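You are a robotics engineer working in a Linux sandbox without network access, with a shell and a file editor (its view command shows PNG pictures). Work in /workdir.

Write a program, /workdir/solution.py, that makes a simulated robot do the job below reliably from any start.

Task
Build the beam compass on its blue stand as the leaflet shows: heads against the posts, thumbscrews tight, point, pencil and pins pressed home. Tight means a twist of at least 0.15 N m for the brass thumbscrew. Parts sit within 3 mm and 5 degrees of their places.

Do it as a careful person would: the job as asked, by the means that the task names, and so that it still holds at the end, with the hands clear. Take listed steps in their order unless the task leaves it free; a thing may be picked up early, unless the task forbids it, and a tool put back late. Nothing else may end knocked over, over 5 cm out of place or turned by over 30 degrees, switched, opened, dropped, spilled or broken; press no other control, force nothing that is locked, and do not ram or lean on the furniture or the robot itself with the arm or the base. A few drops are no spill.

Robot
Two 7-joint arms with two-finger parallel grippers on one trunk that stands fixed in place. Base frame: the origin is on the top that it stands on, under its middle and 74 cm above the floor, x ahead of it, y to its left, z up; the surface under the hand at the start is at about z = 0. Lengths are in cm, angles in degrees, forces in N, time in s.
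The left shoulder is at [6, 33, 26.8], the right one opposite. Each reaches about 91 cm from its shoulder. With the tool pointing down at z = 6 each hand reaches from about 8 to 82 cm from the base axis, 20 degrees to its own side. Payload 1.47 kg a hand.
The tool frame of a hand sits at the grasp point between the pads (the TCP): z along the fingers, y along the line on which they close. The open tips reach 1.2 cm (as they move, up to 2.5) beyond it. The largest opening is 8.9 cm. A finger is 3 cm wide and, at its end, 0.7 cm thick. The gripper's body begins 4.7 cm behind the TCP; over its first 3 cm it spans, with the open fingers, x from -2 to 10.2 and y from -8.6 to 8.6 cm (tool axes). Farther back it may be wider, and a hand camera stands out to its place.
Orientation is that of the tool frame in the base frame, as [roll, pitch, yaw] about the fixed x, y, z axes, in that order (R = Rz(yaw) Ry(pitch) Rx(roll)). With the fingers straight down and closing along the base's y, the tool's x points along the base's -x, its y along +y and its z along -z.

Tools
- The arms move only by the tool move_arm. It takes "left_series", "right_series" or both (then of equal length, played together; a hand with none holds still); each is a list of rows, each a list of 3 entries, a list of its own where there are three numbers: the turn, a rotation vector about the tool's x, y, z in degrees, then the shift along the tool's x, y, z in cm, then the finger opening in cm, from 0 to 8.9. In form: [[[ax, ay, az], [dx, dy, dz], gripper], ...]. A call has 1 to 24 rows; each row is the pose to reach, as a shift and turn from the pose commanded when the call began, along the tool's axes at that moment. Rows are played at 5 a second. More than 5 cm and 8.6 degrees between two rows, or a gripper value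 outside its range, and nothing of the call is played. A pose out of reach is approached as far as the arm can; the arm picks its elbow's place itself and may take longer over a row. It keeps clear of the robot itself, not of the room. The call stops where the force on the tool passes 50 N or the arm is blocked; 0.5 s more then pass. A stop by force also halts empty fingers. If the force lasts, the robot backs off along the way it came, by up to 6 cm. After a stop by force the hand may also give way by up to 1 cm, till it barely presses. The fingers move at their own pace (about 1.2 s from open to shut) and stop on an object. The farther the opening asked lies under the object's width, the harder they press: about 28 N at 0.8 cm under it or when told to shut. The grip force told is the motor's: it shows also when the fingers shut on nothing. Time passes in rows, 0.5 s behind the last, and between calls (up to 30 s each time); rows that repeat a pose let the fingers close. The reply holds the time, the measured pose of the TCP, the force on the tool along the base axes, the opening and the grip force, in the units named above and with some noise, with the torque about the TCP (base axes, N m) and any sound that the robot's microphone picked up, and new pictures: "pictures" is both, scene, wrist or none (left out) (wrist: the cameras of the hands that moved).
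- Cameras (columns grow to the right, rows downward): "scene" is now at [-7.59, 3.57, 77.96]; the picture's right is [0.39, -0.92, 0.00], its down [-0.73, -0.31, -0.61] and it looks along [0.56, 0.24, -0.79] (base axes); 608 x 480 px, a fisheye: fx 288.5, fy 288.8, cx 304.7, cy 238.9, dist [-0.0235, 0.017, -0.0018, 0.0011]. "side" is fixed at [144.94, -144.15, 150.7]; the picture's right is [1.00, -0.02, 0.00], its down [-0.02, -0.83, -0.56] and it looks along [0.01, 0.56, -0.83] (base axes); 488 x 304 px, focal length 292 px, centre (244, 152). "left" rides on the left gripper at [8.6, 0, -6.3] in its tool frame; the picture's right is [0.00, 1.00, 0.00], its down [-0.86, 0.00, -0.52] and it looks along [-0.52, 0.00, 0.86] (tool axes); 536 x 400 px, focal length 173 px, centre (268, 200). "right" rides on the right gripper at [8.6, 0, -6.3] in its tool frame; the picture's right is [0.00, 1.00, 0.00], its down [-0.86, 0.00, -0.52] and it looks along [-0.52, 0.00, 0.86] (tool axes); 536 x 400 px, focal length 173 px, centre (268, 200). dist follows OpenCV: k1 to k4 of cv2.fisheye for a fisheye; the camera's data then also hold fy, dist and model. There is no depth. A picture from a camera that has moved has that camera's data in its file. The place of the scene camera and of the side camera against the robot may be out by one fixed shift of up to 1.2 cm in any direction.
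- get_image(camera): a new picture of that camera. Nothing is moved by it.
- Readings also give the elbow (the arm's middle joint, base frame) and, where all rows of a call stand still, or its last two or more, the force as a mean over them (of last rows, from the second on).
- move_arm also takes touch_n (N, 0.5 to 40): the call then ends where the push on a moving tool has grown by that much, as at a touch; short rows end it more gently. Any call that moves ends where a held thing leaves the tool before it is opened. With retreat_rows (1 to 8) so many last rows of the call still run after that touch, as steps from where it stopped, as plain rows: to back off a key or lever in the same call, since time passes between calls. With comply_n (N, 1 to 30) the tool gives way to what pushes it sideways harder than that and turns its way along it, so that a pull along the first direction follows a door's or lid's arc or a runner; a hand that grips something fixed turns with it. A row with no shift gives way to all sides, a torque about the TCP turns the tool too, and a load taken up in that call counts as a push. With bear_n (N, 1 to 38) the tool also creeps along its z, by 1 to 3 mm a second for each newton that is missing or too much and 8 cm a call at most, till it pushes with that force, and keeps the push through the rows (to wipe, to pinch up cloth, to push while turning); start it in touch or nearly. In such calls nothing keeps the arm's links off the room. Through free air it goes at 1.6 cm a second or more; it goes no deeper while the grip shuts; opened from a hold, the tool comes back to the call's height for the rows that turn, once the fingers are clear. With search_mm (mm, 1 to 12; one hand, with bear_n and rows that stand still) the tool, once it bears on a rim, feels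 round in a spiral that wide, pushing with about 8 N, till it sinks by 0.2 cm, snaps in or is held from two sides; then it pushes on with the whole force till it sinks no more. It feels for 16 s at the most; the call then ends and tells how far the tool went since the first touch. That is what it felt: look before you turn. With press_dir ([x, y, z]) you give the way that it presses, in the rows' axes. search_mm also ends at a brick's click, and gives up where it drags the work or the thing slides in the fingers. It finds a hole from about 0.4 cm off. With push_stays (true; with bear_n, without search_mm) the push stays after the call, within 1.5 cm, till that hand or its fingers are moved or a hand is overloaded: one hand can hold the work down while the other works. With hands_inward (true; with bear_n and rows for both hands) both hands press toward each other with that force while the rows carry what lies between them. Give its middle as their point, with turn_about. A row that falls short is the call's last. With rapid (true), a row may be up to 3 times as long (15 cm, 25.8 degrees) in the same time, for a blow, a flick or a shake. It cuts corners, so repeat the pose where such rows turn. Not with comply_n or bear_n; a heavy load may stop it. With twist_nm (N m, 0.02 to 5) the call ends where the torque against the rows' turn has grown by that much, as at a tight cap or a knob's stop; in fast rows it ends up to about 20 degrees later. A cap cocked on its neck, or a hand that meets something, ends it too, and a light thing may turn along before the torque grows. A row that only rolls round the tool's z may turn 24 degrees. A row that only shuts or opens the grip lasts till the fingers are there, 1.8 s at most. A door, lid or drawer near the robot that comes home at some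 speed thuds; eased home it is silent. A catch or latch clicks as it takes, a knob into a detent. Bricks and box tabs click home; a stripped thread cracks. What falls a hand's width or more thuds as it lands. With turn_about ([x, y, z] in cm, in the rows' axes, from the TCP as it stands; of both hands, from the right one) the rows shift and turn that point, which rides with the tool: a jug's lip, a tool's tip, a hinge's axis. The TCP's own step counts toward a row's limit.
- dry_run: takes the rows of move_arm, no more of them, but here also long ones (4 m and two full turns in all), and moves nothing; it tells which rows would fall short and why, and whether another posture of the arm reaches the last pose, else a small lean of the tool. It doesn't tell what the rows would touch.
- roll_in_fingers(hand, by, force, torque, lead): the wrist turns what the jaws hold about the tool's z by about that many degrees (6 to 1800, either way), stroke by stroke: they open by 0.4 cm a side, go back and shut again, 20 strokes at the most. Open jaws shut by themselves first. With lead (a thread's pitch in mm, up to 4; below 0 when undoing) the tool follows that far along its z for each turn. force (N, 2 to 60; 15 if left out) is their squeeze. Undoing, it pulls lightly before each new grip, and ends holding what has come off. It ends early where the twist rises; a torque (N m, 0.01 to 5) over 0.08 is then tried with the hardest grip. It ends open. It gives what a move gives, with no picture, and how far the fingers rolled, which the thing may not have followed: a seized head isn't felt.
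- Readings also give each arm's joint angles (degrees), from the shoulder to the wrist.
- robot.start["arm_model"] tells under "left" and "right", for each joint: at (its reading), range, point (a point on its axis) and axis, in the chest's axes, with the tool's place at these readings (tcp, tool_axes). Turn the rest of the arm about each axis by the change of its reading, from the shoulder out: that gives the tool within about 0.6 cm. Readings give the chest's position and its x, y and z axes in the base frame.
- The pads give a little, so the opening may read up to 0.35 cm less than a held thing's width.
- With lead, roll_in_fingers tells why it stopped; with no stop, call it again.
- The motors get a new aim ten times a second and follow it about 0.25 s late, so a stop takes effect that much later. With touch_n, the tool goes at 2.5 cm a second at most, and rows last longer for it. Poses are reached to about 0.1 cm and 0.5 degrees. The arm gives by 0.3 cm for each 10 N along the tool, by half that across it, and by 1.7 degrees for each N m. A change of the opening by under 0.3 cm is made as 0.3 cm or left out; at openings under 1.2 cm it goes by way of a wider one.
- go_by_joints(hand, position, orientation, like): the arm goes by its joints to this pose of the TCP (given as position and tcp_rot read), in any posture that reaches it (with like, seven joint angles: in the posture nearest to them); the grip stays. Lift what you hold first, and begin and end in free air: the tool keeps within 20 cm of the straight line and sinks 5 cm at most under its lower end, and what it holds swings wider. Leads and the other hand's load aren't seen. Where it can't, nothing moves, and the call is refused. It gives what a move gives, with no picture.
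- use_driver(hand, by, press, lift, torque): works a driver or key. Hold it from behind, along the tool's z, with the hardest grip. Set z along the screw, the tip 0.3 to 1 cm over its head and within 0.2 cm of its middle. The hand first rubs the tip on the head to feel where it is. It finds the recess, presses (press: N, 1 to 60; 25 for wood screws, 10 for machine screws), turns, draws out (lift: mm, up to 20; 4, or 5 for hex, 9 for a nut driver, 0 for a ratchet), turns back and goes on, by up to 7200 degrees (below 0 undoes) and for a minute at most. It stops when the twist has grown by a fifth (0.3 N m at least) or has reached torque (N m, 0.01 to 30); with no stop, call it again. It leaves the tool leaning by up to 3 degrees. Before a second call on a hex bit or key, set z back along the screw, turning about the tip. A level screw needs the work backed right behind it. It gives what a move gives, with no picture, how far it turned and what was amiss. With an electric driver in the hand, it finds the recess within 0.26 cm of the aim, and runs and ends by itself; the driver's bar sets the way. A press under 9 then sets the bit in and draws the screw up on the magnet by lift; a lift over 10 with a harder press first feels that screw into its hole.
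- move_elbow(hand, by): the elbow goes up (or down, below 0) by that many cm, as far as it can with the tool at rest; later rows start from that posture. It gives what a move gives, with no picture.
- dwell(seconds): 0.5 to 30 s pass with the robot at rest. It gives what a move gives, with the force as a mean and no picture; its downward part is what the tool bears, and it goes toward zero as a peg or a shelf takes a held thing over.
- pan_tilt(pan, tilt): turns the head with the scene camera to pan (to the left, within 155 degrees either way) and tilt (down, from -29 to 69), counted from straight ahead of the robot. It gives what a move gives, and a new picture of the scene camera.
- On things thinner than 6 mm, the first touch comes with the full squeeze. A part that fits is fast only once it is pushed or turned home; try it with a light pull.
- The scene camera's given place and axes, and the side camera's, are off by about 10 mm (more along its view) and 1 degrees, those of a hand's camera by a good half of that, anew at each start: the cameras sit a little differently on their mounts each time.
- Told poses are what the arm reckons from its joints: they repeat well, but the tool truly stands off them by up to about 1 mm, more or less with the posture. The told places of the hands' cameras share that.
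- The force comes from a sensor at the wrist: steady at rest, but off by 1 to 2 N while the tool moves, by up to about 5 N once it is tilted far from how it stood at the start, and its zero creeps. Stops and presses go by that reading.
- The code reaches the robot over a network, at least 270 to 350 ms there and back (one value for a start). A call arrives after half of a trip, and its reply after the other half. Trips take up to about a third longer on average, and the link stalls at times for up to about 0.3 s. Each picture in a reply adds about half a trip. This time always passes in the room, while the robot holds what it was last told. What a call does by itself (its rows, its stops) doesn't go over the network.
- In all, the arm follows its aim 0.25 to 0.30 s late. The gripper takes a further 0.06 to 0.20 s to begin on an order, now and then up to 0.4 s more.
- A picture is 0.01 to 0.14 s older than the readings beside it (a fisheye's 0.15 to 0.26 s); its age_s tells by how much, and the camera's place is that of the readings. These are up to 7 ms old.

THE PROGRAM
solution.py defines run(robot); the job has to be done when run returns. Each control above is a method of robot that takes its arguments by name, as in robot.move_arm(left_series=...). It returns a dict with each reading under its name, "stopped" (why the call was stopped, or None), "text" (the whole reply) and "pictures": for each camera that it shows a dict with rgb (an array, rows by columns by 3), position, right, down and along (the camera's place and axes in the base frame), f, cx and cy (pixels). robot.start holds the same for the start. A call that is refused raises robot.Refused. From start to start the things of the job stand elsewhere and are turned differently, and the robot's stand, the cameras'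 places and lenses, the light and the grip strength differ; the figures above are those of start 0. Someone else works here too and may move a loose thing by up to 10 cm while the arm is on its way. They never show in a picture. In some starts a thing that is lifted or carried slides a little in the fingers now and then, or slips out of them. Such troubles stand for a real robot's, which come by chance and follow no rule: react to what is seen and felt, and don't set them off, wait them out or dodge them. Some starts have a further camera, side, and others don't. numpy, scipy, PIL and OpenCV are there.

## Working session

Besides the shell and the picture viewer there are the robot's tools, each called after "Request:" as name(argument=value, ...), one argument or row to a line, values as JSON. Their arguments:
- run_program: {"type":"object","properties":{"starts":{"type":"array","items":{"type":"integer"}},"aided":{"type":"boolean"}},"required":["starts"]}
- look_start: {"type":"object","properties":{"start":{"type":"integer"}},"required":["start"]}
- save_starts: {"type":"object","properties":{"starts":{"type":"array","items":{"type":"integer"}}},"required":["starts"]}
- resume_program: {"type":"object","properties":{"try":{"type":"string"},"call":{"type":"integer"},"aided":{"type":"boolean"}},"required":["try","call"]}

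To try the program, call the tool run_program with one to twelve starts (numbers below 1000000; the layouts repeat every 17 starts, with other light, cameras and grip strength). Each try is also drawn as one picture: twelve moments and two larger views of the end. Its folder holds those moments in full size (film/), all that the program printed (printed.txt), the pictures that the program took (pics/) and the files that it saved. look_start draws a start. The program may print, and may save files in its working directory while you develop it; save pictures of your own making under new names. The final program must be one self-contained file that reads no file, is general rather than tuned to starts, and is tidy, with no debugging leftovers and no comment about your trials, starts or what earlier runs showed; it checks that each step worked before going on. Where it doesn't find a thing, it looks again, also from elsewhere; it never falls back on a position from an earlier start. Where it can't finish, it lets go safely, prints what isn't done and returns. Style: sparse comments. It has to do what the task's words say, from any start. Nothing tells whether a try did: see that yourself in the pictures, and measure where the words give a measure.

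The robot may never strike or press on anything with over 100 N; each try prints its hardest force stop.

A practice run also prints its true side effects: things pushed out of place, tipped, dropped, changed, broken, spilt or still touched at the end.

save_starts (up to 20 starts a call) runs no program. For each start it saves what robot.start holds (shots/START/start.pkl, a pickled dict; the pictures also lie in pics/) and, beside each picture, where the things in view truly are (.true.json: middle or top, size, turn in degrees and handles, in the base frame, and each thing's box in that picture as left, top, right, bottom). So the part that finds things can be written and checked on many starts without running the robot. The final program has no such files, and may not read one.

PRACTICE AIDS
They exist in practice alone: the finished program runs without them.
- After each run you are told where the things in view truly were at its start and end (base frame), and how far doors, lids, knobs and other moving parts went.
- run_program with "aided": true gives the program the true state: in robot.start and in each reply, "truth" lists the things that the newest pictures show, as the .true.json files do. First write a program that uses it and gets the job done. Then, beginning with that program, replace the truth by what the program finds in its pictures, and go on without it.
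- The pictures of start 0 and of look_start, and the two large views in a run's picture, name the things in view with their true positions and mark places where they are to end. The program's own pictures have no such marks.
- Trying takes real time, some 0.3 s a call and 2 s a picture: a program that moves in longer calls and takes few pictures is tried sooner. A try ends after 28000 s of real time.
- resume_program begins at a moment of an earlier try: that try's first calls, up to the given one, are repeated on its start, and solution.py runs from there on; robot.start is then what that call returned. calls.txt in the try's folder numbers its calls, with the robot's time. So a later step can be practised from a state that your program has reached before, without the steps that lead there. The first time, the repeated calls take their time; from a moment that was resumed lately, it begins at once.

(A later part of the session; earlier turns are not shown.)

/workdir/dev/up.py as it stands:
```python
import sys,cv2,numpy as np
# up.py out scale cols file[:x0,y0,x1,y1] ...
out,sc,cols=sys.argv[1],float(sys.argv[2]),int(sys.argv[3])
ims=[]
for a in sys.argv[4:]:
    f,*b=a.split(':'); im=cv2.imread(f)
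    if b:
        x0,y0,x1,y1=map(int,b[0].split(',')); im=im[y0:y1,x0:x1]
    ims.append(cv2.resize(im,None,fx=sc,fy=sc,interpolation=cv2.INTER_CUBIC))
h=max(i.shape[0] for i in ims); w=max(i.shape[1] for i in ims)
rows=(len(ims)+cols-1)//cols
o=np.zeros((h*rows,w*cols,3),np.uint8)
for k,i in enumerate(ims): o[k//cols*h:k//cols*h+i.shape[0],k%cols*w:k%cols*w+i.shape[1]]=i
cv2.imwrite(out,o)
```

```bash
cd /workdir; cat dev/ba.py; cat dev/ex4.py; cat tab.py; ls shots/0 shots/0/pics; python3 tab.py | head -60
```

```text
import pickle,cv2,numpy as np,sys
from scipy.spatial.transform import Rotation as Rot
from scipy.optimize import least_squares
log=pickle.load(open('../runs/004_start2/log.pkl','rb'))
def cam(p): return np.array(p['position'],float), np.stack([p['right'],p['down'],p['along']],1).astype(float)
def ortho(R):
    u,_,v=np.linalg.svd(R); return u@v
def corrected(p,x):
    c,R=cam(p); R=ortho(R)
    return c+R@x[:3], R@Rot.from_rotvec(x[3:6],degrees=True).as_matrix()
def proj(p,x,P):
    c,R=corrected(p,x); q=(P-c)@R
    f=p['f']*(1+x[6]); u=q[...,:2]/q[...,2:]; r2=(u**2).sum(-1,keepdims=True)
    return u*(1+x[7]*r2)*f+[p['cx']+x[8],p['cy']+x[9]]
def ray(p,x,uv):
    c,R=corrected(p,x); f=p['f']*(1+x[6]); u=(uv-[p['cx']+x[8],p['cy']+x[9]])/f; u0=u.copy()
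    for _ in range(5): u=u0/(1+x[7]*(u**2).sum(-1,keepdims=True))
    return c,np.concatenate([u,np.ones(u.shape[:-1]+(1,))],-1)@R.T
def back(p,x,uv,z):
    c,d=ray(p,x,uv); return c+d*((z-c[2])/d[...,2:])
def rect(p,x,X,Y,z,s):
    P=np.stack([X,Y,np.full_like(X,z)],-1); uv=proj(p,x,P).astype(np.float32)
    c,R=corrected(p,x)
    g=np.log(p['rgb'].astype(np.float32).mean(2)+10)
    im=cv2.remap(g,uv[...,0],uv[...,1],cv2.INTER_CUBIC)
    d=P-c; dist=np.linalg.norm(d,axis=-1)
    ok=(uv[...,0]>2)&(uv[...,0]<533)&(uv[...,1]>2)&(uv[...,1]<228)&(d@R[:,2]>0)&(dist<26)
    im=cv2.GaussianBlur(im,(0,0),0.9)-cv2.GaussianBlur(im,(0,0),3)
    return np.clip(im,-.04,.04),ok
def calib(side,ids):
    x=np.zeros(10); s=0.07
    X,Y=np.meshgrid(np.arange(28.5,60.5,s),np.arange(-37,47,s),indexing='ij')
    pics=[log[i]['pictures'][side] for i in ids]
    for it,(S,free) in enumerate([(22,6),(8,6),(4,6),(4,6)]):
        rs=[rect(p,x,X,Y,0.9,s) for p in pics]; M=[]; H=16
        for a in range(len(pics)):
            for b in range(a+1,len(pics)):
                ok=cv2.erode((rs[a][1]&rs[b][1]).astype(np.uint8),np.ones((2*H+1,2*H+1)))
                for i in range(H+S,X.shape[0]-H-S,40):
                    for j in range(H+S,X.shape[1]-H-S,40):
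                        if not ok[i,j] or (abs(X[i,j]-39.5)<6 and abs(Y[i,j]-5)<16.5): continue
                        m=cv2.matchTemplate(rs[b][0][i-H-S:i+H+S+1,j-H-S:j+H+S+1],rs[a][0][i-H:i+H+1,j-H:j+H+1],cv2.TM_CCOEFF_NORMED)
                        u,v=np.unravel_index(m.argmax(),m.shape)
                        if m[u,v]<0.7 or min(u,v)==0 or max(u,v)==2*S: continue
                        n=m[u-1:u+2,v-1:v+2].astype(float); g=np.array([n[2,1]-n[0,1],n[1,2]-n[1,0]])/2
                        hxy=(n[2,2]+n[0,0]-n[0,2]-n[2,0])/4
                        Hs=-np.array([[n[2,1]+n[0,1]-2*n[1,1],hxy],[hxy,n[1,2]+n[1,0]-2*n[1,1]]])
                        w,V=np.linalg.eigh(Hs)
                        if w[0]<0.01: continue
                        d=np.linalg.solve(Hs,g)+[u-S,v-S]
                        A=np.array([X[i,j],Y[i,j],.9]); B=A+[d[0]*s,d[1]*s,0]
                        M.append((a,b,proj(pics[a],x,A),proj(pics[b],x,B),(V*np.sqrt(w/0.1)).T))
        ia=np.array([m[0] for m in M]); ib=np.array([m[1] for m in M]); ua=np.array([m[2] for m in M]); ub=np.array([m[3] for m in M]); W=np.array([m[4] for m in M])
        def res(v,idx):
            xx=x.copy(); z=0.9
            xx[idx]=v[:len(idx)]
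            if len(v)>len(idx): z+=v[-1]
            A=np.zeros((len(M),3)); B=A.copy()
            for k,p in enumerate(pics):
                A[ia==k]=back(p,xx,ua[ia==k],z); B[ib==k]=back(p,xx,ub[ib==k],z)
            return np.einsum('nij,nj->ni',W,(A-B)[:,:2]).ravel()
        idx=list(range(free))
        r=least_squares(res,x[idx],args=(idx,),loss='cauchy',f_scale=[.15,.05,.03,.03][it],x_scale='jac'); x[idx]=r.x
        print(side,len(M),x.round(3),np.median(abs(r.fun)).round(4))
    for idx in ([0,1,2,3,4,5],[0,1,2,3,4,5,6],[0,1,2,3,4,5,6,7],list(range(10))):
        r=least_squares(res,np.r_[x[idx],0],args=(idx,),loss='cauchy',f_scale=.03,x_scale='jac'); print('   ',r.x.round(4),np.median(abs(r.fun)).round(4))
    return x
if __name__=='__main__':
    np.set_printoptions(suppress=True,linewidth=200)
    xr=calib('right',list(range(0,34))); xl=calib('left',[41,42,43,44,45,48,49,50,51,52,53,54,55,56,57,59,60,63])
    pickle.dump((xr,xl),open('cal2.pkl','wb'))
def run(robot):
    np.set_printoptions(suppress=True, precision=2, linewidth=200)
    log = []
    L, R = Arm(robot, 'left'), Arm(robot, 'right')
    L.jump([45, 35, 30], down(0)); R.jump([45, -30, 30], down(0))
    robot.pan_tilt(pan=-60, tilt=50)
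    def keep(r): log.append(r); print(len(log) - 1, R.q, L.q)
    L.jump([42, 5, 35], down(-135, 60))
    for p in ([40, -33, 30], [50, -45, 30], [45,-60,30], [20,-70,30]):
        R.jump(p, down(0 if p[0] > 30 else -60)); r = L.go(hold=1, pictures='both'); R.read(r); keep(r)
    R.jump([40, -33, 30], down(0))
    L.jump([30, 0, 45], down(-120, 60)); r = L.go(hold=1, pictures='both'); R.read(r); keep(r)
    L.jump([50, -5, 30], down(-135, 70)); r = L.go(hold=1, pictures='both'); R.read(r); keep(r)
    pickle.dump(log, open('log.pkl', 'wb'))
import json,glob,pickle
for s in range(17):
    seen={}
    for f in sorted(glob.glob(f'shots/{s}/pics/*.true.json')):
        for t in json.load(open(f))['things']:
            seen[(t['name'],tuple(t['centre']))]=t
    st=pickle.load(open(f'shots/{s}/start.pkl','rb'))
    print('==',s,st['left_position'],st['right_position'],list(st['pictures']),st['pictures']['left']['f'],st['pictures']['left']['rgb'].shape, st['chest position'])
    for k,t in sorted(seen.items()):
        print('  ',t['name'],t['centre'],t['size'],t['yaw'],t['tilt'],{a:b for a,b in t.items() if a not in('name','centre','size','yaw','tilt','box','foot_top_z')})
shots/0:
pics
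start.pkl

shots/0/pics:
000_left.json
000_left.png
000_left.true.json
000_right.json
000_right.png
000_right.true.json
000_scene.json
000_scene.png
000_scene.true.json
000_side.json
000_side.png
000_side.true.json
== 0 [49.53, 44.55, 29.17] [43.43, -32.99, 29.28] ['scene', 'right', 'left', 'side'] 173.2 (400, 536, 3) [-0.02, -0.01, 26.8]
   black stop pin [43.8, 33.2, 1.5] [1.2, 1.2, 2.2] 105.0 90 {}
   black stop pin [48.1, -29.3, 1.5] [1.2, 1.2, 2.2] 120.0 90 {}
   blue pencil stub [48.6, 28.0, 4.9] [1.2, 1.2, 8.0] 90.0 1 {}
   brass thumbscrew [33.1, -23.3, 1.7] [2.4, 2.4, 4.2] -160.0 74 {}
   brass thumbscrew [38.5, 36.0, 3.0] [2.4, 2.4, 4.2] 90.0 0 {}
   compass beam [53.7, 2.5, 1.8] [32.4, 1.2, 1.8] 69.0 0 {}
   dark sliding head [32.8, -14.5, 2.7] [3.0, 5.3, 3.6] 43.0 0 {}
   red sliding head [30.1, 21.2, 2.7] [3.0, 5.3, 3.6] 16.0 0 {}
   steel centre point [48.5, -17.9, 4.9] [1.2, 1.2, 8.0] 90.0 1 {}
== 1 [39.28, 36.18, 29.67] [43.37, -33.03, 29.61] ['scene', 'right', 'left', 'side'] 173.2 (400, 536, 3) [0.0, 0.02, 26.8]
   black stop pin [44.2, 43.7, 1.5] [1.2, 1.2, 2.2] -150.0 90 {}
   black stop pin [45.6, -23.3, 1.5] [1.2, 1.2, 2.2] -165.0 90 {}
   blue pencil stub [48.6, 28.0, 4.9] [1.2, 1.2, 8.0] 90.0 1 {}
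   brass thumbscrew [37.1, -31.1, 1.7] [2.4, 2.4, 4.2] 146.0 74 {}
   brass thumbscrew [37.8, 44.0, 1.7] [2.4, 2.4, 4.2] 168.0 74 {}
   compass beam [51.8, 9.2, 1.8] [32.4, 1.2, 1.8] -91.0 0 {}
   compass board [44.5, 5.0, 2.2] [84.0, 32.0, 4.3] 90.0 0 {}
   compass stand [39.5, 5.0, 4.6] [30.0, 9.0, 7.3] 90.0 0 {}
   dark sliding head [34.0, -15.3, 2.7] [3.0, 5.3, 3.6] -121.0 0 {}
   red sliding head [37.1, 28.4, 2.7] [3.0, 5.3, 3.6] 96.0 0 {}
   steel centre point [48.5, -17.9, 4.9] [1.2, 1.2, 8.0] 90.0 1 {}
== 2 [44.55, 48.68, 30.44] [39.04, 2.75, 36.72] ['scene', 'right', 'left', 'side'] 173.2 (400, 536, 3) [0.01, 0.0, 26.82]
   black stop pin [41.4, -32.3, 1.5] [1.2, 1.2, 2.2] -144.0 90 {}
   black stop pin [47.6, 42.3, 1.5] [1.2, 1.2, 2.2] -176.0 90 {}
   blue pencil stub [48.6, 28.0, 4.9] [1.2, 1.2, 8.0] 90.0 1 {}
   brass thumbscrew [33.7, -33.5, 1.7] [2.4, 2.4, 4.2] 166.0 74 {}
   brass thumbscrew [37.3, 41.5, 1.7] [2.4, 2.4, 4.2] 75.0 74 {}
   compass beam [54.0, 5.0, 2.7] [32.4, 1.2, 1.8] 90.0 0 {}
   compass board [44.5, 5.0, 2.2] [84.0, 32.0, 4.3] 90.0 0 {}
   compass leaflet [17.0, -1.1, 13.3] [42.0, 19.3, 26.5] 91.0 0 {}
   compass stand [39.5, 5.0, 4.6] [30.0, 9.0, 7.3] 90.0 0 {}
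   dark sliding head [31.6, -18.9, 2.7] [3.0, 5.3, 3.6] 110.0 0 {}
   red sliding head [31.0, 30.6, 2.7] [3.0, 5.3, 3.6] 92.0 0 {}
   steel centre point [48.5, -18.0, 4.9] [1.2, 1.2, 8.0] 90.0 1 {}
== 3 [38.02, 26.32, 28.71] [50.32, -9.68, 26.1] ['scene', 'right', 'left', 'side'] 173.2 (400, 536, 3) [-0.0, -0.01, 26.79]
   black stop pin [42.6, -37.2, 1.5] [1.2, 1.2, 2.2] 170.0 90 {}
   black stop pin [48.5, 34.7, 1.5] [1.2, 1.2, 2.2] 127.0 90 {}
   blue pencil stub [48.6, 23.0, 4.9] [1.2, 1.2, 8.0] 90.0 1 {}
   brass thumbscrew [37.4, -37.7, 1.7] [2.4, 2.4, 4.2] -13.0 74 {}
   brass thumbscrew [37.8, 35.2, 1.7] [2.4, 2.4, 4.2] 116.0 74 {}
   compass beam [52.3, 2.1, 2.4] [32.4, 1.2, 1.8] -105.0 2 {}
   compass board [44.5, 0.0, 2.2] [84.0, 32.0, 4.3] 90.0 0 {}
   compass leaflet [16.4, -1.1, 13.3] [42.0, 19.3, 26.5] 91.0 0 {}
   compass stand [39.5, 0.0, 4.6] [30.0, 9.0, 7.3] 90.0 0 {}
   dark sliding head [33.3, -29.4, 2.7] [3.0, 5.3, 3.6] -159.0 0 {}
   red sliding head [31.1, 26.9, 2.7] [3.0, 5.3, 3.6] -14.0 0 {}
   steel centre point [48.5, -23.0, 4.9] [1.2, 1.2, 8.0] 90.0 1 {}
== 4 [39.89, 31.74, 26.92] [45.99, -5.16, 26.37] ['scene', 'right', 'left', 'side'] 173.2 (400, 536, 3) [-0.01, 0.01, 26.8]
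   black stop pin [44.4, 42.6, 1.5] [1.2, 1.2, 2.2] -120.0 90 {}
   black stop pin [44.8, -34.5, 1.5] [1.2, 1.2, 2.2] -98.0 90 {}
   blue pencil stub [48.6, 28.0, 4.9] [1.2, 1.2, 8.0] 90.0 1 {}
   brass thumbscrew [35.4, -30.5, 1.7] [2.4, 2.4, 4.2] -57.0 74 {}
   brass thumbscrew [36.0, 37.3, 1.7] [2.4, 2.4, 4.2] -164.0 74 {}
   compass beam [51.9, 0.2, 2.3] [32.4, 1.2, 1.8] 82.0 2 {}
   compass board [44.5, 5.0, 2.2] [84.0, 32.0, 4.3] 90.0 0 {}
   compass leaflet [16.6, 0.3, 13.3] [42.0, 19.3, 26.5] 90.0 0 {}
   compass stand [39.5, 5.0, 4.6] [30.0, 9.0, 7.3] 90.0 0 {}
   dark sliding head [39.4, -16.2, 2.7] [3.0, 5.3, 3.6] -160.0 0 {}
   red sliding head [32.4, 28.2, 2.7] [3.0, 5.3, 3.6] -159.0 0 {}
```

View /workdir/start0/pics/000_scene.png

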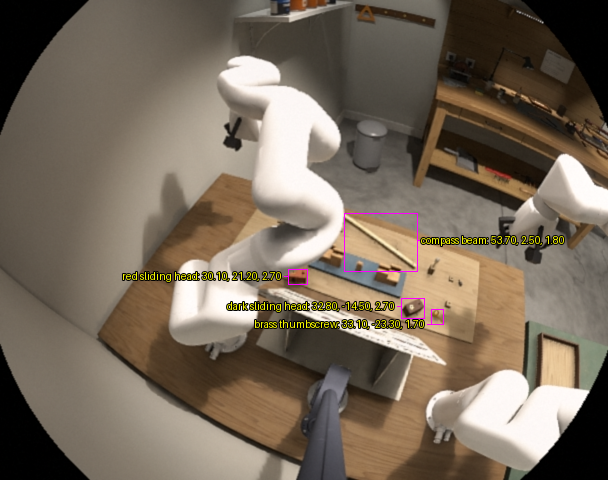

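```bash
cd /workdir; ls d2 | head -80 | tr '\n' ' '; python3 - <<'E'
import pickle,numpy as np
log=pickle.load(open('runs/004_start2/log.pkl','rb'))
for i,r in enumerate(log):
    s=r['side']; print(i,s,r['tag'],r[s+'_position'],r[s+'_tcp_rot'])
E
python3 dev/up.py v/a.png 1 3 d2/00*.png 2>/dev/null; ls v
```

```text
0.png 1.png 10.png 11.png 12.png 13.png 14.png 15.png 16.png 17.png 18.png 19.png 2.png 20.png 21.png 22.png 23.png 24.png 25.png 26.png 27.png 28.png 29.png 3.png 30.png 31.png 32.png 33.png 34.png 35.png 36.png 37.png 38.png 39.png 4.png 40.png 41.png 42.png 43.png 44.png 45.png 46.png 47.png 48.png 49.png 5.png 50.png 51.png 52.png 53.png 54.png 55.png 56.png 57.png 58.png 59.png 6.png 60.png 61.png 62.png 63.png 64.png 65.png 7.png 8.png 9.png 0 right standR [43.18, -3.92, 13.86] [180.0, 0.0, 180.0]
1 right standR [45.66, -4.02, 12.18] [179.8, -19.8, -179.9]
2 right standR [39.51, -4.08, 14.65] [-179.9, 25.0, 180.0]
3 right standR [43.17, -7.29, 13.13] [155.2, 0.0, -179.8]
4 right standR [43.26, -1.3, 13.38] [-160.0, 0.0, 179.8]
5 right standR [42.14, -6.61, 13.85] [179.9, -0.1, 135.1]
6 right standR [39.58, -7.64, 13.81] [179.8, 0.0, 90.0]
7 right standR [39.55, -4.0, 14.66] [-179.9, 25.0, 90.0]
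8 right standR [36.91, -6.57, 13.86] [179.9, -0.1, 45.1]
9 right standR [37.31, -4.38, 14.33] [-179.9, 9.8, 10.0]
10 right standR [39.5, -7.62, 13.83] [-179.8, 0.0, 90.1]
11 right standR [43.19, -4.01, 13.82] [180.0, -0.2, 179.8]
12 right standR [42.16, -1.41, 13.88] [179.9, 0.0, -134.8]
13 right standR [39.54, -0.41, 13.85] [179.9, 0.0, -90.1]
14 right standR [39.44, -0.46, 13.86] [-179.9, 0.6, -90.1]
15 right standR [43.1, -0.5, 13.04] [179.9, -10.0, -135.1]
16 right mid [43.9, 4.99, 11.97] [180.0, -0.2, 179.9]
17 right mid [40.91, 4.99, 13.27] [179.7, 24.8, 179.8]
18 right beam [56.16, 4.94, 9.48] [179.7, 24.7, 179.8]
19 right beam [59.47, -8.01, 7.07] [179.7, -10.2, -180.0]
20 right dark [35.6, -18.88, 9.87] [180.0, -0.1, 179.7]
21 right dark [32.17, -19.37, 10.93] [179.8, 24.8, 135.0]
22 right dark [31.62, -19.6, 10.89] [-180.0, 24.9, 90.0]
23 right dark [30.68, -19.83, 10.8] [-180.0, 20.0, 45.0]
24 right dark [31.66, -22.85, 9.95] [179.9, -0.1, 89.9]
25 right screw [39.12, -33.5, 5.78] [179.7, -10.1, -179.9]
26 right screw [35.33, -37.85, 6.64] [-179.9, -0.2, 109.9]
27 right screw [36.38, -33.49, 7.96] [179.9, 19.9, 179.8]
28 right pin [46.82, -32.26, 5.54] [-180.0, -10.1, 179.9]
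29 right pin [42.99, -36.64, 6.45] [-180.0, 0.0, 109.9]
30 right pin [44.09, -32.24, 7.73] [-179.9, 19.7, 179.9]
31 right point [49.18, -17.98, 14.35] [180.0, 24.9, -179.9]
32 right point [48.77, -18.66, 14.39] [179.9, 24.9, 110.0]
33 right point [52.49, -18.0, 13.34] [179.6, 0.0, 179.8]
34 right leaf [27.03, -11.97, 16.01] [-179.9, -60.1, 179.7]
35 right leaf [27.03, -2.99, 16.03] [-179.9, -60.1, 179.7]
36 right leaf [30.55, -3.03, 8.96] [-179.9, -60.1, 179.7]
37 right leaf [30.5, -11.95, 8.92] [179.8, -60.0, -179.8]
38 left leaf [27.02, 13.02, 16.05] [179.6, -59.8, -179.5]
39 left leaf [27.02, 3.99, 16.02] [179.6, -59.8, -179.6]
40 left leaf [30.1, 11.66, 10.19] [-177.6, -60.0, 178.2]
41 left standL [43.11, 14.06, 13.86] [179.9, 0.0, 180.0]
42 left standL [45.6, 14.03, 12.17] [-179.9, -20.2, -180.0]
43 left standL [39.47, 14.06, 14.66] [179.8, 25.0, 179.9]
44 left standL [43.15, 17.4, 13.13] [-154.9, -0.1, 179.9]
45 left standL [42.38, 16.82, 13.84] [-171.1, -1.6, -150.5]
46 left standL [42.39, 16.79, 13.85] [-171.0, -1.8, -150.6]
47 left standL [42.39, 16.79, 13.85] [-171.0, -1.8, -150.6]
48 left standL [42.39, 16.79, 13.85] [-171.0, -1.7, -150.6]
49 left standL [42.39, 16.79, 13.85] [-171.0, -1.8, -150.6]
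50 left standL [41.59, 13.69, 14.7] [-172.3, 6.4, 158.0]
51 left standL [41.6, 13.71, 14.69] [-172.3, 6.4, 158.0]
52 left red [36.01, 30.3, 10.96] [179.9, 0.1, -179.7]
53 left red [34.14, 30.66, 10.98] [177.2, 10.9, -161.3]
54 left red [34.14, 30.66, 10.97] [177.2, 10.8, -161.4]
55 left red [33.88, 30.72, 11.0] [177.2, 11.4, -154.3]
56 left red [33.88, 30.72, 10.99] [177.2, 11.3, -154.4]
57 left pencil [49.29, 27.98, 14.43] [180.0, 24.8, 179.7]
58 left pencil [49.04, 28.23, 14.53] [179.7, 25.4, -151.1]
59 left pencil [52.57, 28.12, 13.42] [-180.0, 0.0, 179.9]
60 left screw [43.4, 39.16, 5.8] [-179.8, -10.0, 180.0]
61 left screw [39.79, 42.71, 6.53] [179.7, -1.5, -115.4]
62 left screw [39.88, 42.11, 6.78] [-178.6, 1.2, -124.8]
63 left pin [53.04, 39.98, 5.61] [-179.8, -10.1, -179.8]
64 left pin [49.83, 43.65, 6.49] [179.1, -1.9, -123.2]
65 left pin [50.21, 40.62, 7.27] [-177.3, 13.4, -163.4]
a.png
b.png
c.png
```

```bash
cd /workdir; python3 tab.py | grep -v -e board -e stand -e pencil -e "centre point" | cut -c1-110
```

```text
== 0 [49.53, 44.55, 29.17] [43.43, -32.99, 29.28] ['scene', 'right', 'left', 'side'] 173.2 (400, 536, 3) [-0.0
   black stop pin [43.8, 33.2, 1.5] [1.2, 1.2, 2.2] 105.0 90 {}
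   black stop pin [48.1, -29.3, 1.5] [1.2, 1.2, 2.2] 120.0 90 {}
   brass thumbscrew [33.1, -23.3, 1.7] [2.4, 2.4, 4.2] -160.0 74 {}
   brass thumbscrew [38.5, 36.0, 3.0] [2.4, 2.4, 4.2] 90.0 0 {}
   compass beam [53.7, 2.5, 1.8] [32.4, 1.2, 1.8] 69.0 0 {}
   dark sliding head [32.8, -14.5, 2.7] [3.0, 5.3, 3.6] 43.0 0 {}
   red sliding head [30.1, 21.2, 2.7] [3.0, 5.3, 3.6] 16.0 0 {}
== 1 [39.28, 36.18, 29.67] [43.37, -33.03, 29.61] ['scene', 'right', 'left', 'side'] 173.2 (400, 536, 3) [0.0,
   black stop pin [44.2, 43.7, 1.5] [1.2, 1.2, 2.2] -150.0 90 {}
   black stop pin [45.6, -23.3, 1.5] [1.2, 1.2, 2.2] -165.0 90 {}
   brass thumbscrew [37.1, -31.1, 1.7] [2.4, 2.4, 4.2] 146.0 74 {}
   brass thumbscrew [37.8, 44.0, 1.7] [2.4, 2.4, 4.2] 168.0 74 {}
   compass beam [51.8, 9.2, 1.8] [32.4, 1.2, 1.8] -91.0 0 {}
   dark sliding head [34.0, -15.3, 2.7] [3.0, 5.3, 3.6] -121.0 0 {}
   red sliding head [37.1, 28.4, 2.7] [3.0, 5.3, 3.6] 96.0 0 {}
== 2 [44.55, 48.68, 30.44] [39.04, 2.75, 36.72] ['scene', 'right', 'left', 'side'] 173.2 (400, 536, 3) [0.01, 
   black stop pin [41.4, -32.3, 1.5] [1.2, 1.2, 2.2] -144.0 90 {}
   black stop pin [47.6, 42.3, 1.5] [1.2, 1.2, 2.2] -176.0 90 {}
   brass thumbscrew [33.7, -33.5, 1.7] [2.4, 2.4, 4.2] 166.0 74 {}
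   brass thumbscrew [37.3, 41.5, 1.7] [2.4, 2.4, 4.2] 75.0 74 {}
   compass beam [54.0, 5.0, 2.7] [32.4, 1.2, 1.8] 90.0 0 {}
   compass leaflet [17.0, -1.1, 13.3] [42.0, 19.3, 26.5] 91.0 0 {}
   dark sliding head [31.6, -18.9, 2.7] [3.0, 5.3, 3.6] 110.0 0 {}
   red sliding head [31.0, 30.6, 2.7] [3.0, 5.3, 3.6] 92.0 0 {}
== 3 [38.02, 26.32, 28.71] [50.32, -9.68, 26.1] ['scene', 'right', 'left', 'side'] 173.2 (400, 536, 3) [-0.0, 
   black stop pin [42.6, -37.2, 1.5] [1.2, 1.2, 2.2] 170.0 90 {}
   black stop pin [48.5, 34.7, 1.5] [1.2, 1.2, 2.2] 127.0 90 {}
   brass thumbscrew [37.4, -37.7, 1.7] [2.4, 2.4, 4.2] -13.0 74 {}
   brass thumbscrew [37.8, 35.2, 1.7] [2.4, 2.4, 4.2] 116.0 74 {}
   compass beam [52.3, 2.1, 2.4] [32.4, 1.2, 1.8] -105.0 2 {}
   compass leaflet [16.4, -1.1, 13.3] [42.0, 19.3, 26.5] 91.0 0 {}
   dark sliding head [33.3, -29.4, 2.7] [3.0, 5.3, 3.6] -159.0 0 {}
   red sliding head [31.1, 26.9, 2.7] [3.0, 5.3, 3.6] -14.0 0 {}
== 4 [39.89, 31.74, 26.92] [45.99, -5.16, 26.37] ['scene', 'right', 'left', 'side'] 173.2 (400, 536, 3) [-0.01
   black stop pin [44.4, 42.6, 1.5] [1.2, 1.2, 2.2] -120.0 90 {}
   black stop pin [44.8, -34.5, 1.5] [1.2, 1.2, 2.2] -98.0 90 {}
   brass thumbscrew [35.4, -30.5, 1.7] [2.4, 2.4, 4.2] -57.0 74 {}
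   brass thumbscrew [36.0, 37.3, 1.7] [2.4, 2.4, 4.2] -164.0 74 {}
   compass beam [51.9, 0.2, 2.3] [32.4, 1.2, 1.8] 82.0 2 {}
   compass leaflet [16.6, 0.3, 13.3] [42.0, 19.3, 26.5] 90.0 0 {}
   dark sliding head [39.4, -16.2, 2.7] [3.0, 5.3, 3.6] -160.0 0 {}
   red sliding head [32.4, 28.2, 2.7] [3.0, 5.3, 3.6] -159.0 0 {}
== 5 [39.43, 30.07, 33.09] [46.24, 0.31, 36.18] ['scene', 'right', 'left', 'side'] 173.2 (400, 536, 3) [-0.0, 
   black stop pin [42.9, -27.1, 1.5] [1.2, 1.2, 2.2] 123.0 90 {}
   black stop pin [44.9, 39.9, 1.5] [1.2, 1.2, 2.2] -111.0 90 {}
   brass thumbscrew [37.9, -22.7, 1.7] [2.4, 2.4, 4.2] -36.0 74 {}
   brass thumbscrew [38.5, 36.0, 3.0] [2.4, 2.4, 4.2] 90.0 0 {}
   compass beam [54.0, 5.0, 2.7] [32.4, 1.2, 1.8] 90.0 0 {}
   compass leaflet [16.7, 0.4, 13.3] [42.0, 19.3, 26.5] 89.0 0 {}
   dark sliding head [32.1, -17.0, 2.7] [3.0, 5.3, 3.6] 9.0 0 {}
   red sliding head [36.1, 25.8, 2.7] [3.0, 5.3, 3.6] 19.0 0 {}
== 6 [34.43, 30.92, 36.8] [66.52, -33.02, 21.61] ['scene', 'right', 'left', 'side'] 173.2 (400, 536, 3) [0.0, 
   black stop pin [47.4, 37.5, 1.5] [1.2, 1.2, 2.2] 129.0 90 {}
   brass thumbscrew [37.4, 37.4, 1.7] [2.4, 2.4, 4.2] 175.0 74 {}
   brass thumbscrew [37.8, -33.1, 1.7] [2.4, 2.4, 4.2] 176.0 74 {}
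   compass beam [54.2, -2.0, 2.7] [32.4, 1.2, 1.8] -82.0 0 {}
   compass leaflet [16.5, 2.8, 13.3] [42.0, 19.3, 26.5] 91.0 0 {}
   dark sliding head [33.8, -24.9, 2.7] [3.0, 5.3, 3.6] -59.0 0 {}
   red sliding head [39.5, 20.3, 2.7] [3.0, 5.3, 3.6] -163.0 0 {}
== 7 [39.0, 24.83, 34.2] [38.09, -9.06, 28.65] ['scene', 'right', 'left', 'side'] 173.2 (400, 536, 3) [-0.02, 
   black stop pin [41.8, -29.2, 1.5] [1.2, 1.2, 2.2] 123.0 90 {}
   black stop pin [47.2, 29.7, 1.5] [1.2, 1.2, 2.2] -94.0 90 {}
   brass thumbscrew [37.2, 28.5, 1.7] [2.4, 2.4, 4.2] 130.0 74 {}
   brass thumbscrew [39.3, -38.0, 1.7] [2.4, 2.4, 4.2] -145.0 74 {}
   compass beam [51.7, 0.4, 2.4] [32.4, 1.2, 1.8] 69.0 2 {}
   compass leaflet [16.2, 1.0, 13.3] [42.0, 19.3, 26.5] 88.0 0 {}
   dark sliding head [28.7, -25.3, 2.7] [3.0, 5.3, 3.6] 112.0 0 {}
   red sliding head [37.5, 20.1, 2.7] [3.0, 5.3, 3.6] -81.0 0 {}
== 8 [35.6, 29.58, 33.58] [45.95, -5.71, 34.81] ['scene', 'right', 'left', 'side'] 173.2 (400, 536, 3) [-0.01,
   black stop pin [43.2, -39.4, 1.5] [1.2, 1.2, 2.2] -96.0 90 {}
   black stop pin [46.3, 38.3, 1.5] [1.2, 1.2, 2.2] 132.0 90 {}
   brass thumbscrew [40.0, 39.5, 1.7] [2.4, 2.4, 4.2] -140.0 74 {}
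   brass thumbscrew [41.2, -32.1, 1.7] [2.4, 2.4, 4.2] 18.0 74 {}
   compass beam [54.0, 0.0, 2.7] [32.4, 1.2, 1.8] 90.0 0 {}
   compass leaflet [16.1, -2.3, 13.3] [42.0, 19.3, 26.5] 91.0 0 {}
   dark sliding head [33.0, -25.2, 2.7] [3.0, 5.3, 3.6] -93.0 0 {}
   red sliding head [38.0, 22.1, 2.7] [3.0, 5.3, 3.6] -148.0 0 {}
== 9 [48.63, 34.34, 26.28] [43.37, -33.01, 26.29] ['scene', 'right', 'left', 'side'] 173.2 (400, 536, 3) [-0.0
   black stop pin [47.1, -34.2, 1.5] [1.2, 1.2, 2.2] -103.0 90 {}
   black stop pin [47.4, 39.8, 1.5] [1.2, 1.2, 2.2] 111.0 90 {}
   brass thumbscrew [38.4, -30.2, 1.7] [2.4, 2.4, 4.2] -3.0 74 {}
   brass thumbscrew [44.9, 35.0, 1.7] [2.4, 2.4, 4.2] 60.0 74 {}
   compass beam [53.4, 1.4, 2.5] [32.4, 1.2, 1.8] 101.0 2 {}
   dark sliding head [40.1, -20.0, 2.7] [3.0, 5.3, 3.6] -66.0 0 {}
   red sliding head [45.0, 24.5, 2.7] [3.0, 5.3, 3.6] 180.0 0 {}
== 10 [34.49, 34.86, 34.94] [66.54, -32.98, 21.54] ['scene', 'right', 'left', 'side'] 173.2 (400, 536, 3) [0.0
   black stop pin [47.7, 40.7, 1.5] [1.2, 1.2, 2.2] 165.0 90 {}
   brass thumbscrew [34.7, -35.2, 1.7] [2.4, 2.4, 4.2] -126.0 74 {}
   brass thumbscrew [44.5, 45.9, 1.7] [2.4, 2.4, 4.2] 136.0 74 {}
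   compass beam [54.0, 5.0, 2.7] [32.4, 1.2, 1.8] 90.0 0 {}
   compass leaflet [16.8, 2.8, 13.3] [42.0, 19.3, 26.5] 91.0 0 {}
   dark sliding head [37.8, -18.7, 2.7] [3.0, 5.3, 3.6] -174.0 0 {}
   red sliding head [38.5, 26.7, 2.7] [3.0, 5.3, 3.6] 58.0 0 {}
== 11 [43.62, 30.84, 28.94] [44.55, -12.56, 28.58] ['scene', 'right', 'left', 'side'] 173.2 (400, 536, 3) [0.0
   black stop pin [45.2, 29.1, 1.5] [1.2, 1.2, 2.2] -139.0 90 {}
   black stop pin [46.6, -41.5, 1.5] [1.2, 1.2, 2.2] 176.0 90 {}
   brass thumbscrew [35.8, -32.7, 1.7] [2.4, 2.4, 4.2] 146.0 74 {}
   brass thumbscrew [42.5, 37.0, 1.3] [2.4, 2.4, 4.2] 81.0 58 {}
   compass beam [54.0, -5.0, 2.7] [32.4, 1.2, 1.8] 90.0 0 {}
   compass leaflet [16.5, -5.3, 13.3] [42.0, 19.3, 26.5] 92.0 0 {}
   dark sliding head [31.6, -27.5, 2.7] [3.0, 5.3, 3.6] -79.0 0 {}
   red sliding head [43.6, 19.3, 2.7] [3.0, 5.3, 3.6] 24.0 0 {}
== 12 [38.35, 25.93, 34.62] [37.9, -9.86, 30.28] ['scene', 'right', 'left', 'side'] 173.2 (400, 536, 3) [0.0, 
   black stop pin [44.3, -45.7, 1.5] [1.2, 1.2, 2.2] 141.0 90 {}
   black stop pin [44.3, 29.6, 1.5] [1.2, 1.2, 2.2] 124.0 90 {}
   brass thumbscrew [39.9, 33.0, 1.7] [2.4, 2.4, 4.2] 51.0 74 {}
   brass thumbscrew [40.6, -44.4, 1.7] [2.4, 2.4, 4.2] -67.0 74 {}
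   compass beam [51.1, -9.5, 2.3] [32.4, 1.2, 1.8] -102.0 2 {}
   compass leaflet [16.2, 2.0, 13.3] [42.0, 19.3, 26.5] 88.0 0 {}
   dark sliding head [41.5, -25.6, 2.7] [3.0, 5.3, 3.6] -72.0 0 {}
   red sliding head [31.2, 18.5, 2.7] [3.0, 5.3, 3.6] 179.0 0 {}
== 13 [41.93, 19.54, 29.05] [43.26, -16.54, 28.62] ['scene', 'right', 'left', 'side'] 173.2 (400, 536, 3) [-0.
   black stop pin [42.2, -36.5, 1.5] [1.2, 1.2, 2.2] 105.0 90 {}
   black stop pin [45.9, 28.4, 1.5] [1.2, 1.2, 2.2] -140.0 90 {}
   brass thumbscrew [33.5, -45.5, 1.7] [2.4, 2.4, 4.2] -99.0 74 {}
   brass thumbscrew [41.7, 25.9, 1.7] [2.4, 2.4, 4.2] 61.0 74 {}
   compass beam [53.4, -8.3, 2.4] [32.4, 1.2, 1.8] -81.0 2 {}
   compass leaflet [17.1, -2.9, 13.3] [42.0, 19.3, 26.5] 89.0 0 {}
   dark sliding head [33.8, -29.7, 2.7] [3.0, 5.3, 3.6] 3.0 0 {}
   red sliding head [37.6, 16.6, 2.7] [3.0, 5.3, 3.6] -125.0 0 {}
== 14 [39.85, 35.46, 30.25] [43.34, -32.98, 30.24] ['scene', 'right', 'left', 'side'] 173.2 (400, 536, 3) [-0.
   black stop pin [42.5, -30.1, 1.5] [1.2, 1.2, 2.2] 95.0 90 {}
   black stop pin [46.8, 38.1, 1.5] [1.2, 1.2, 2.2] 89.0 90 {}
   brass thumbscrew [38.4, -22.3, 1.7] [2.4, 2.4, 4.2] 42.0 74 {}
   brass thumbscrew [39.8, 38.1, 1.7] [2.4, 2.4, 4.2] 5.0 74 {}
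   compass beam [55.5, 6.4, 1.8] [32.4, 1.2, 1.8] 69.0 0 {}
   dark sliding head [30.9, -15.1, 2.7] [3.0, 5.3, 3.6] 23.0 0 {}
   red sliding head [29.5, 32.0, 2.7] [3.0, 5.3, 3.6] -133.0 0 {}
== 15 [33.57, 31.88, 36.22] [66.54, -33.02, 21.66] ['scene', 'right', 'left', 'side'] 173.2 (400, 536, 3) [-0.
   black stop pin [45.0, -31.1, 1.5] [1.2, 1.2, 2.2] 150.0 90 {}
   black stop pin [45.3, 38.4, 1.5] [1.2, 1.2, 2.2] -129.0 90 {}
   brass thumbscrew [37.5, -31.1, 1.7] [2.4, 2.4, 4.2] -118.0 74 {}
   brass thumbscrew [39.1, 40.7, 1.7] [2.4, 2.4, 4.2] 132.0 74 {}
   compass beam [54.1, 9.2, 2.7] [32.4, 1.2, 1.8] 91.0 0 {}
   compass leaflet [16.7, 3.3, 13.3] [42.0, 19.3, 26.5] 92.0 0 {}
   dark sliding head [42.3, -17.4, 2.7] [3.0, 5.3, 3.6] -27.0 0 {}
   red sliding head [36.3, 29.8, 2.7] [3.0, 5.3, 3.6] -68.0 0 {}
== 16 [38.92, 25.06, 31.57] [37.85, -10.02, 33.9] ['scene', 'right', 'left', 'side'] 173.2 (400, 536, 3) [0.0,
   black stop pin [43.8, 28.5, 1.5] [1.2, 1.2, 2.2] -159.0 90 {}
   black stop pin [47.0, -41.2, 1.5] [1.2, 1.2, 2.2] 136.0 90 {}
   brass thumbscrew [34.3, -43.4, 1.7] [2.4, 2.4, 4.2] -126.0 74 {}
   brass thumbscrew [35.3, 32.5, 1.7] [2.4, 2.4, 4.2] 161.0 74 {}
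   compass beam [52.4, -1.2, 2.5] [32.4, 1.2, 1.8] -110.0 2 {}
   compass leaflet [16.8, -1.6, 13.3] [42.0, 19.3, 26.5] 91.0 0 {}
   dark sliding head [32.2, -33.2, 2.7] [3.0, 5.3, 3.6] 102.0 0 {}
   red sliding head [34.9, 13.4, 2.7] [3.0, 5.3, 3.6] 81.0 0 {}
```

```bash
cd /workdir; python3 dev/up.py v/a.png 1.5 2 d2/0.png d2/3.png d2/6.png d2/13.png; python3 dev/up.py v/b.png 1.2 3 d2/20.png d2/21.png d2/25.png d2/28.png d2/31.png d2/52.png;  python3 dev/up.py v/c.png 1.2 3 d2/34.png d2/35.png d2/36.png d2/37.png d2/38.png d2/39.png
```

```text
(no output)
```

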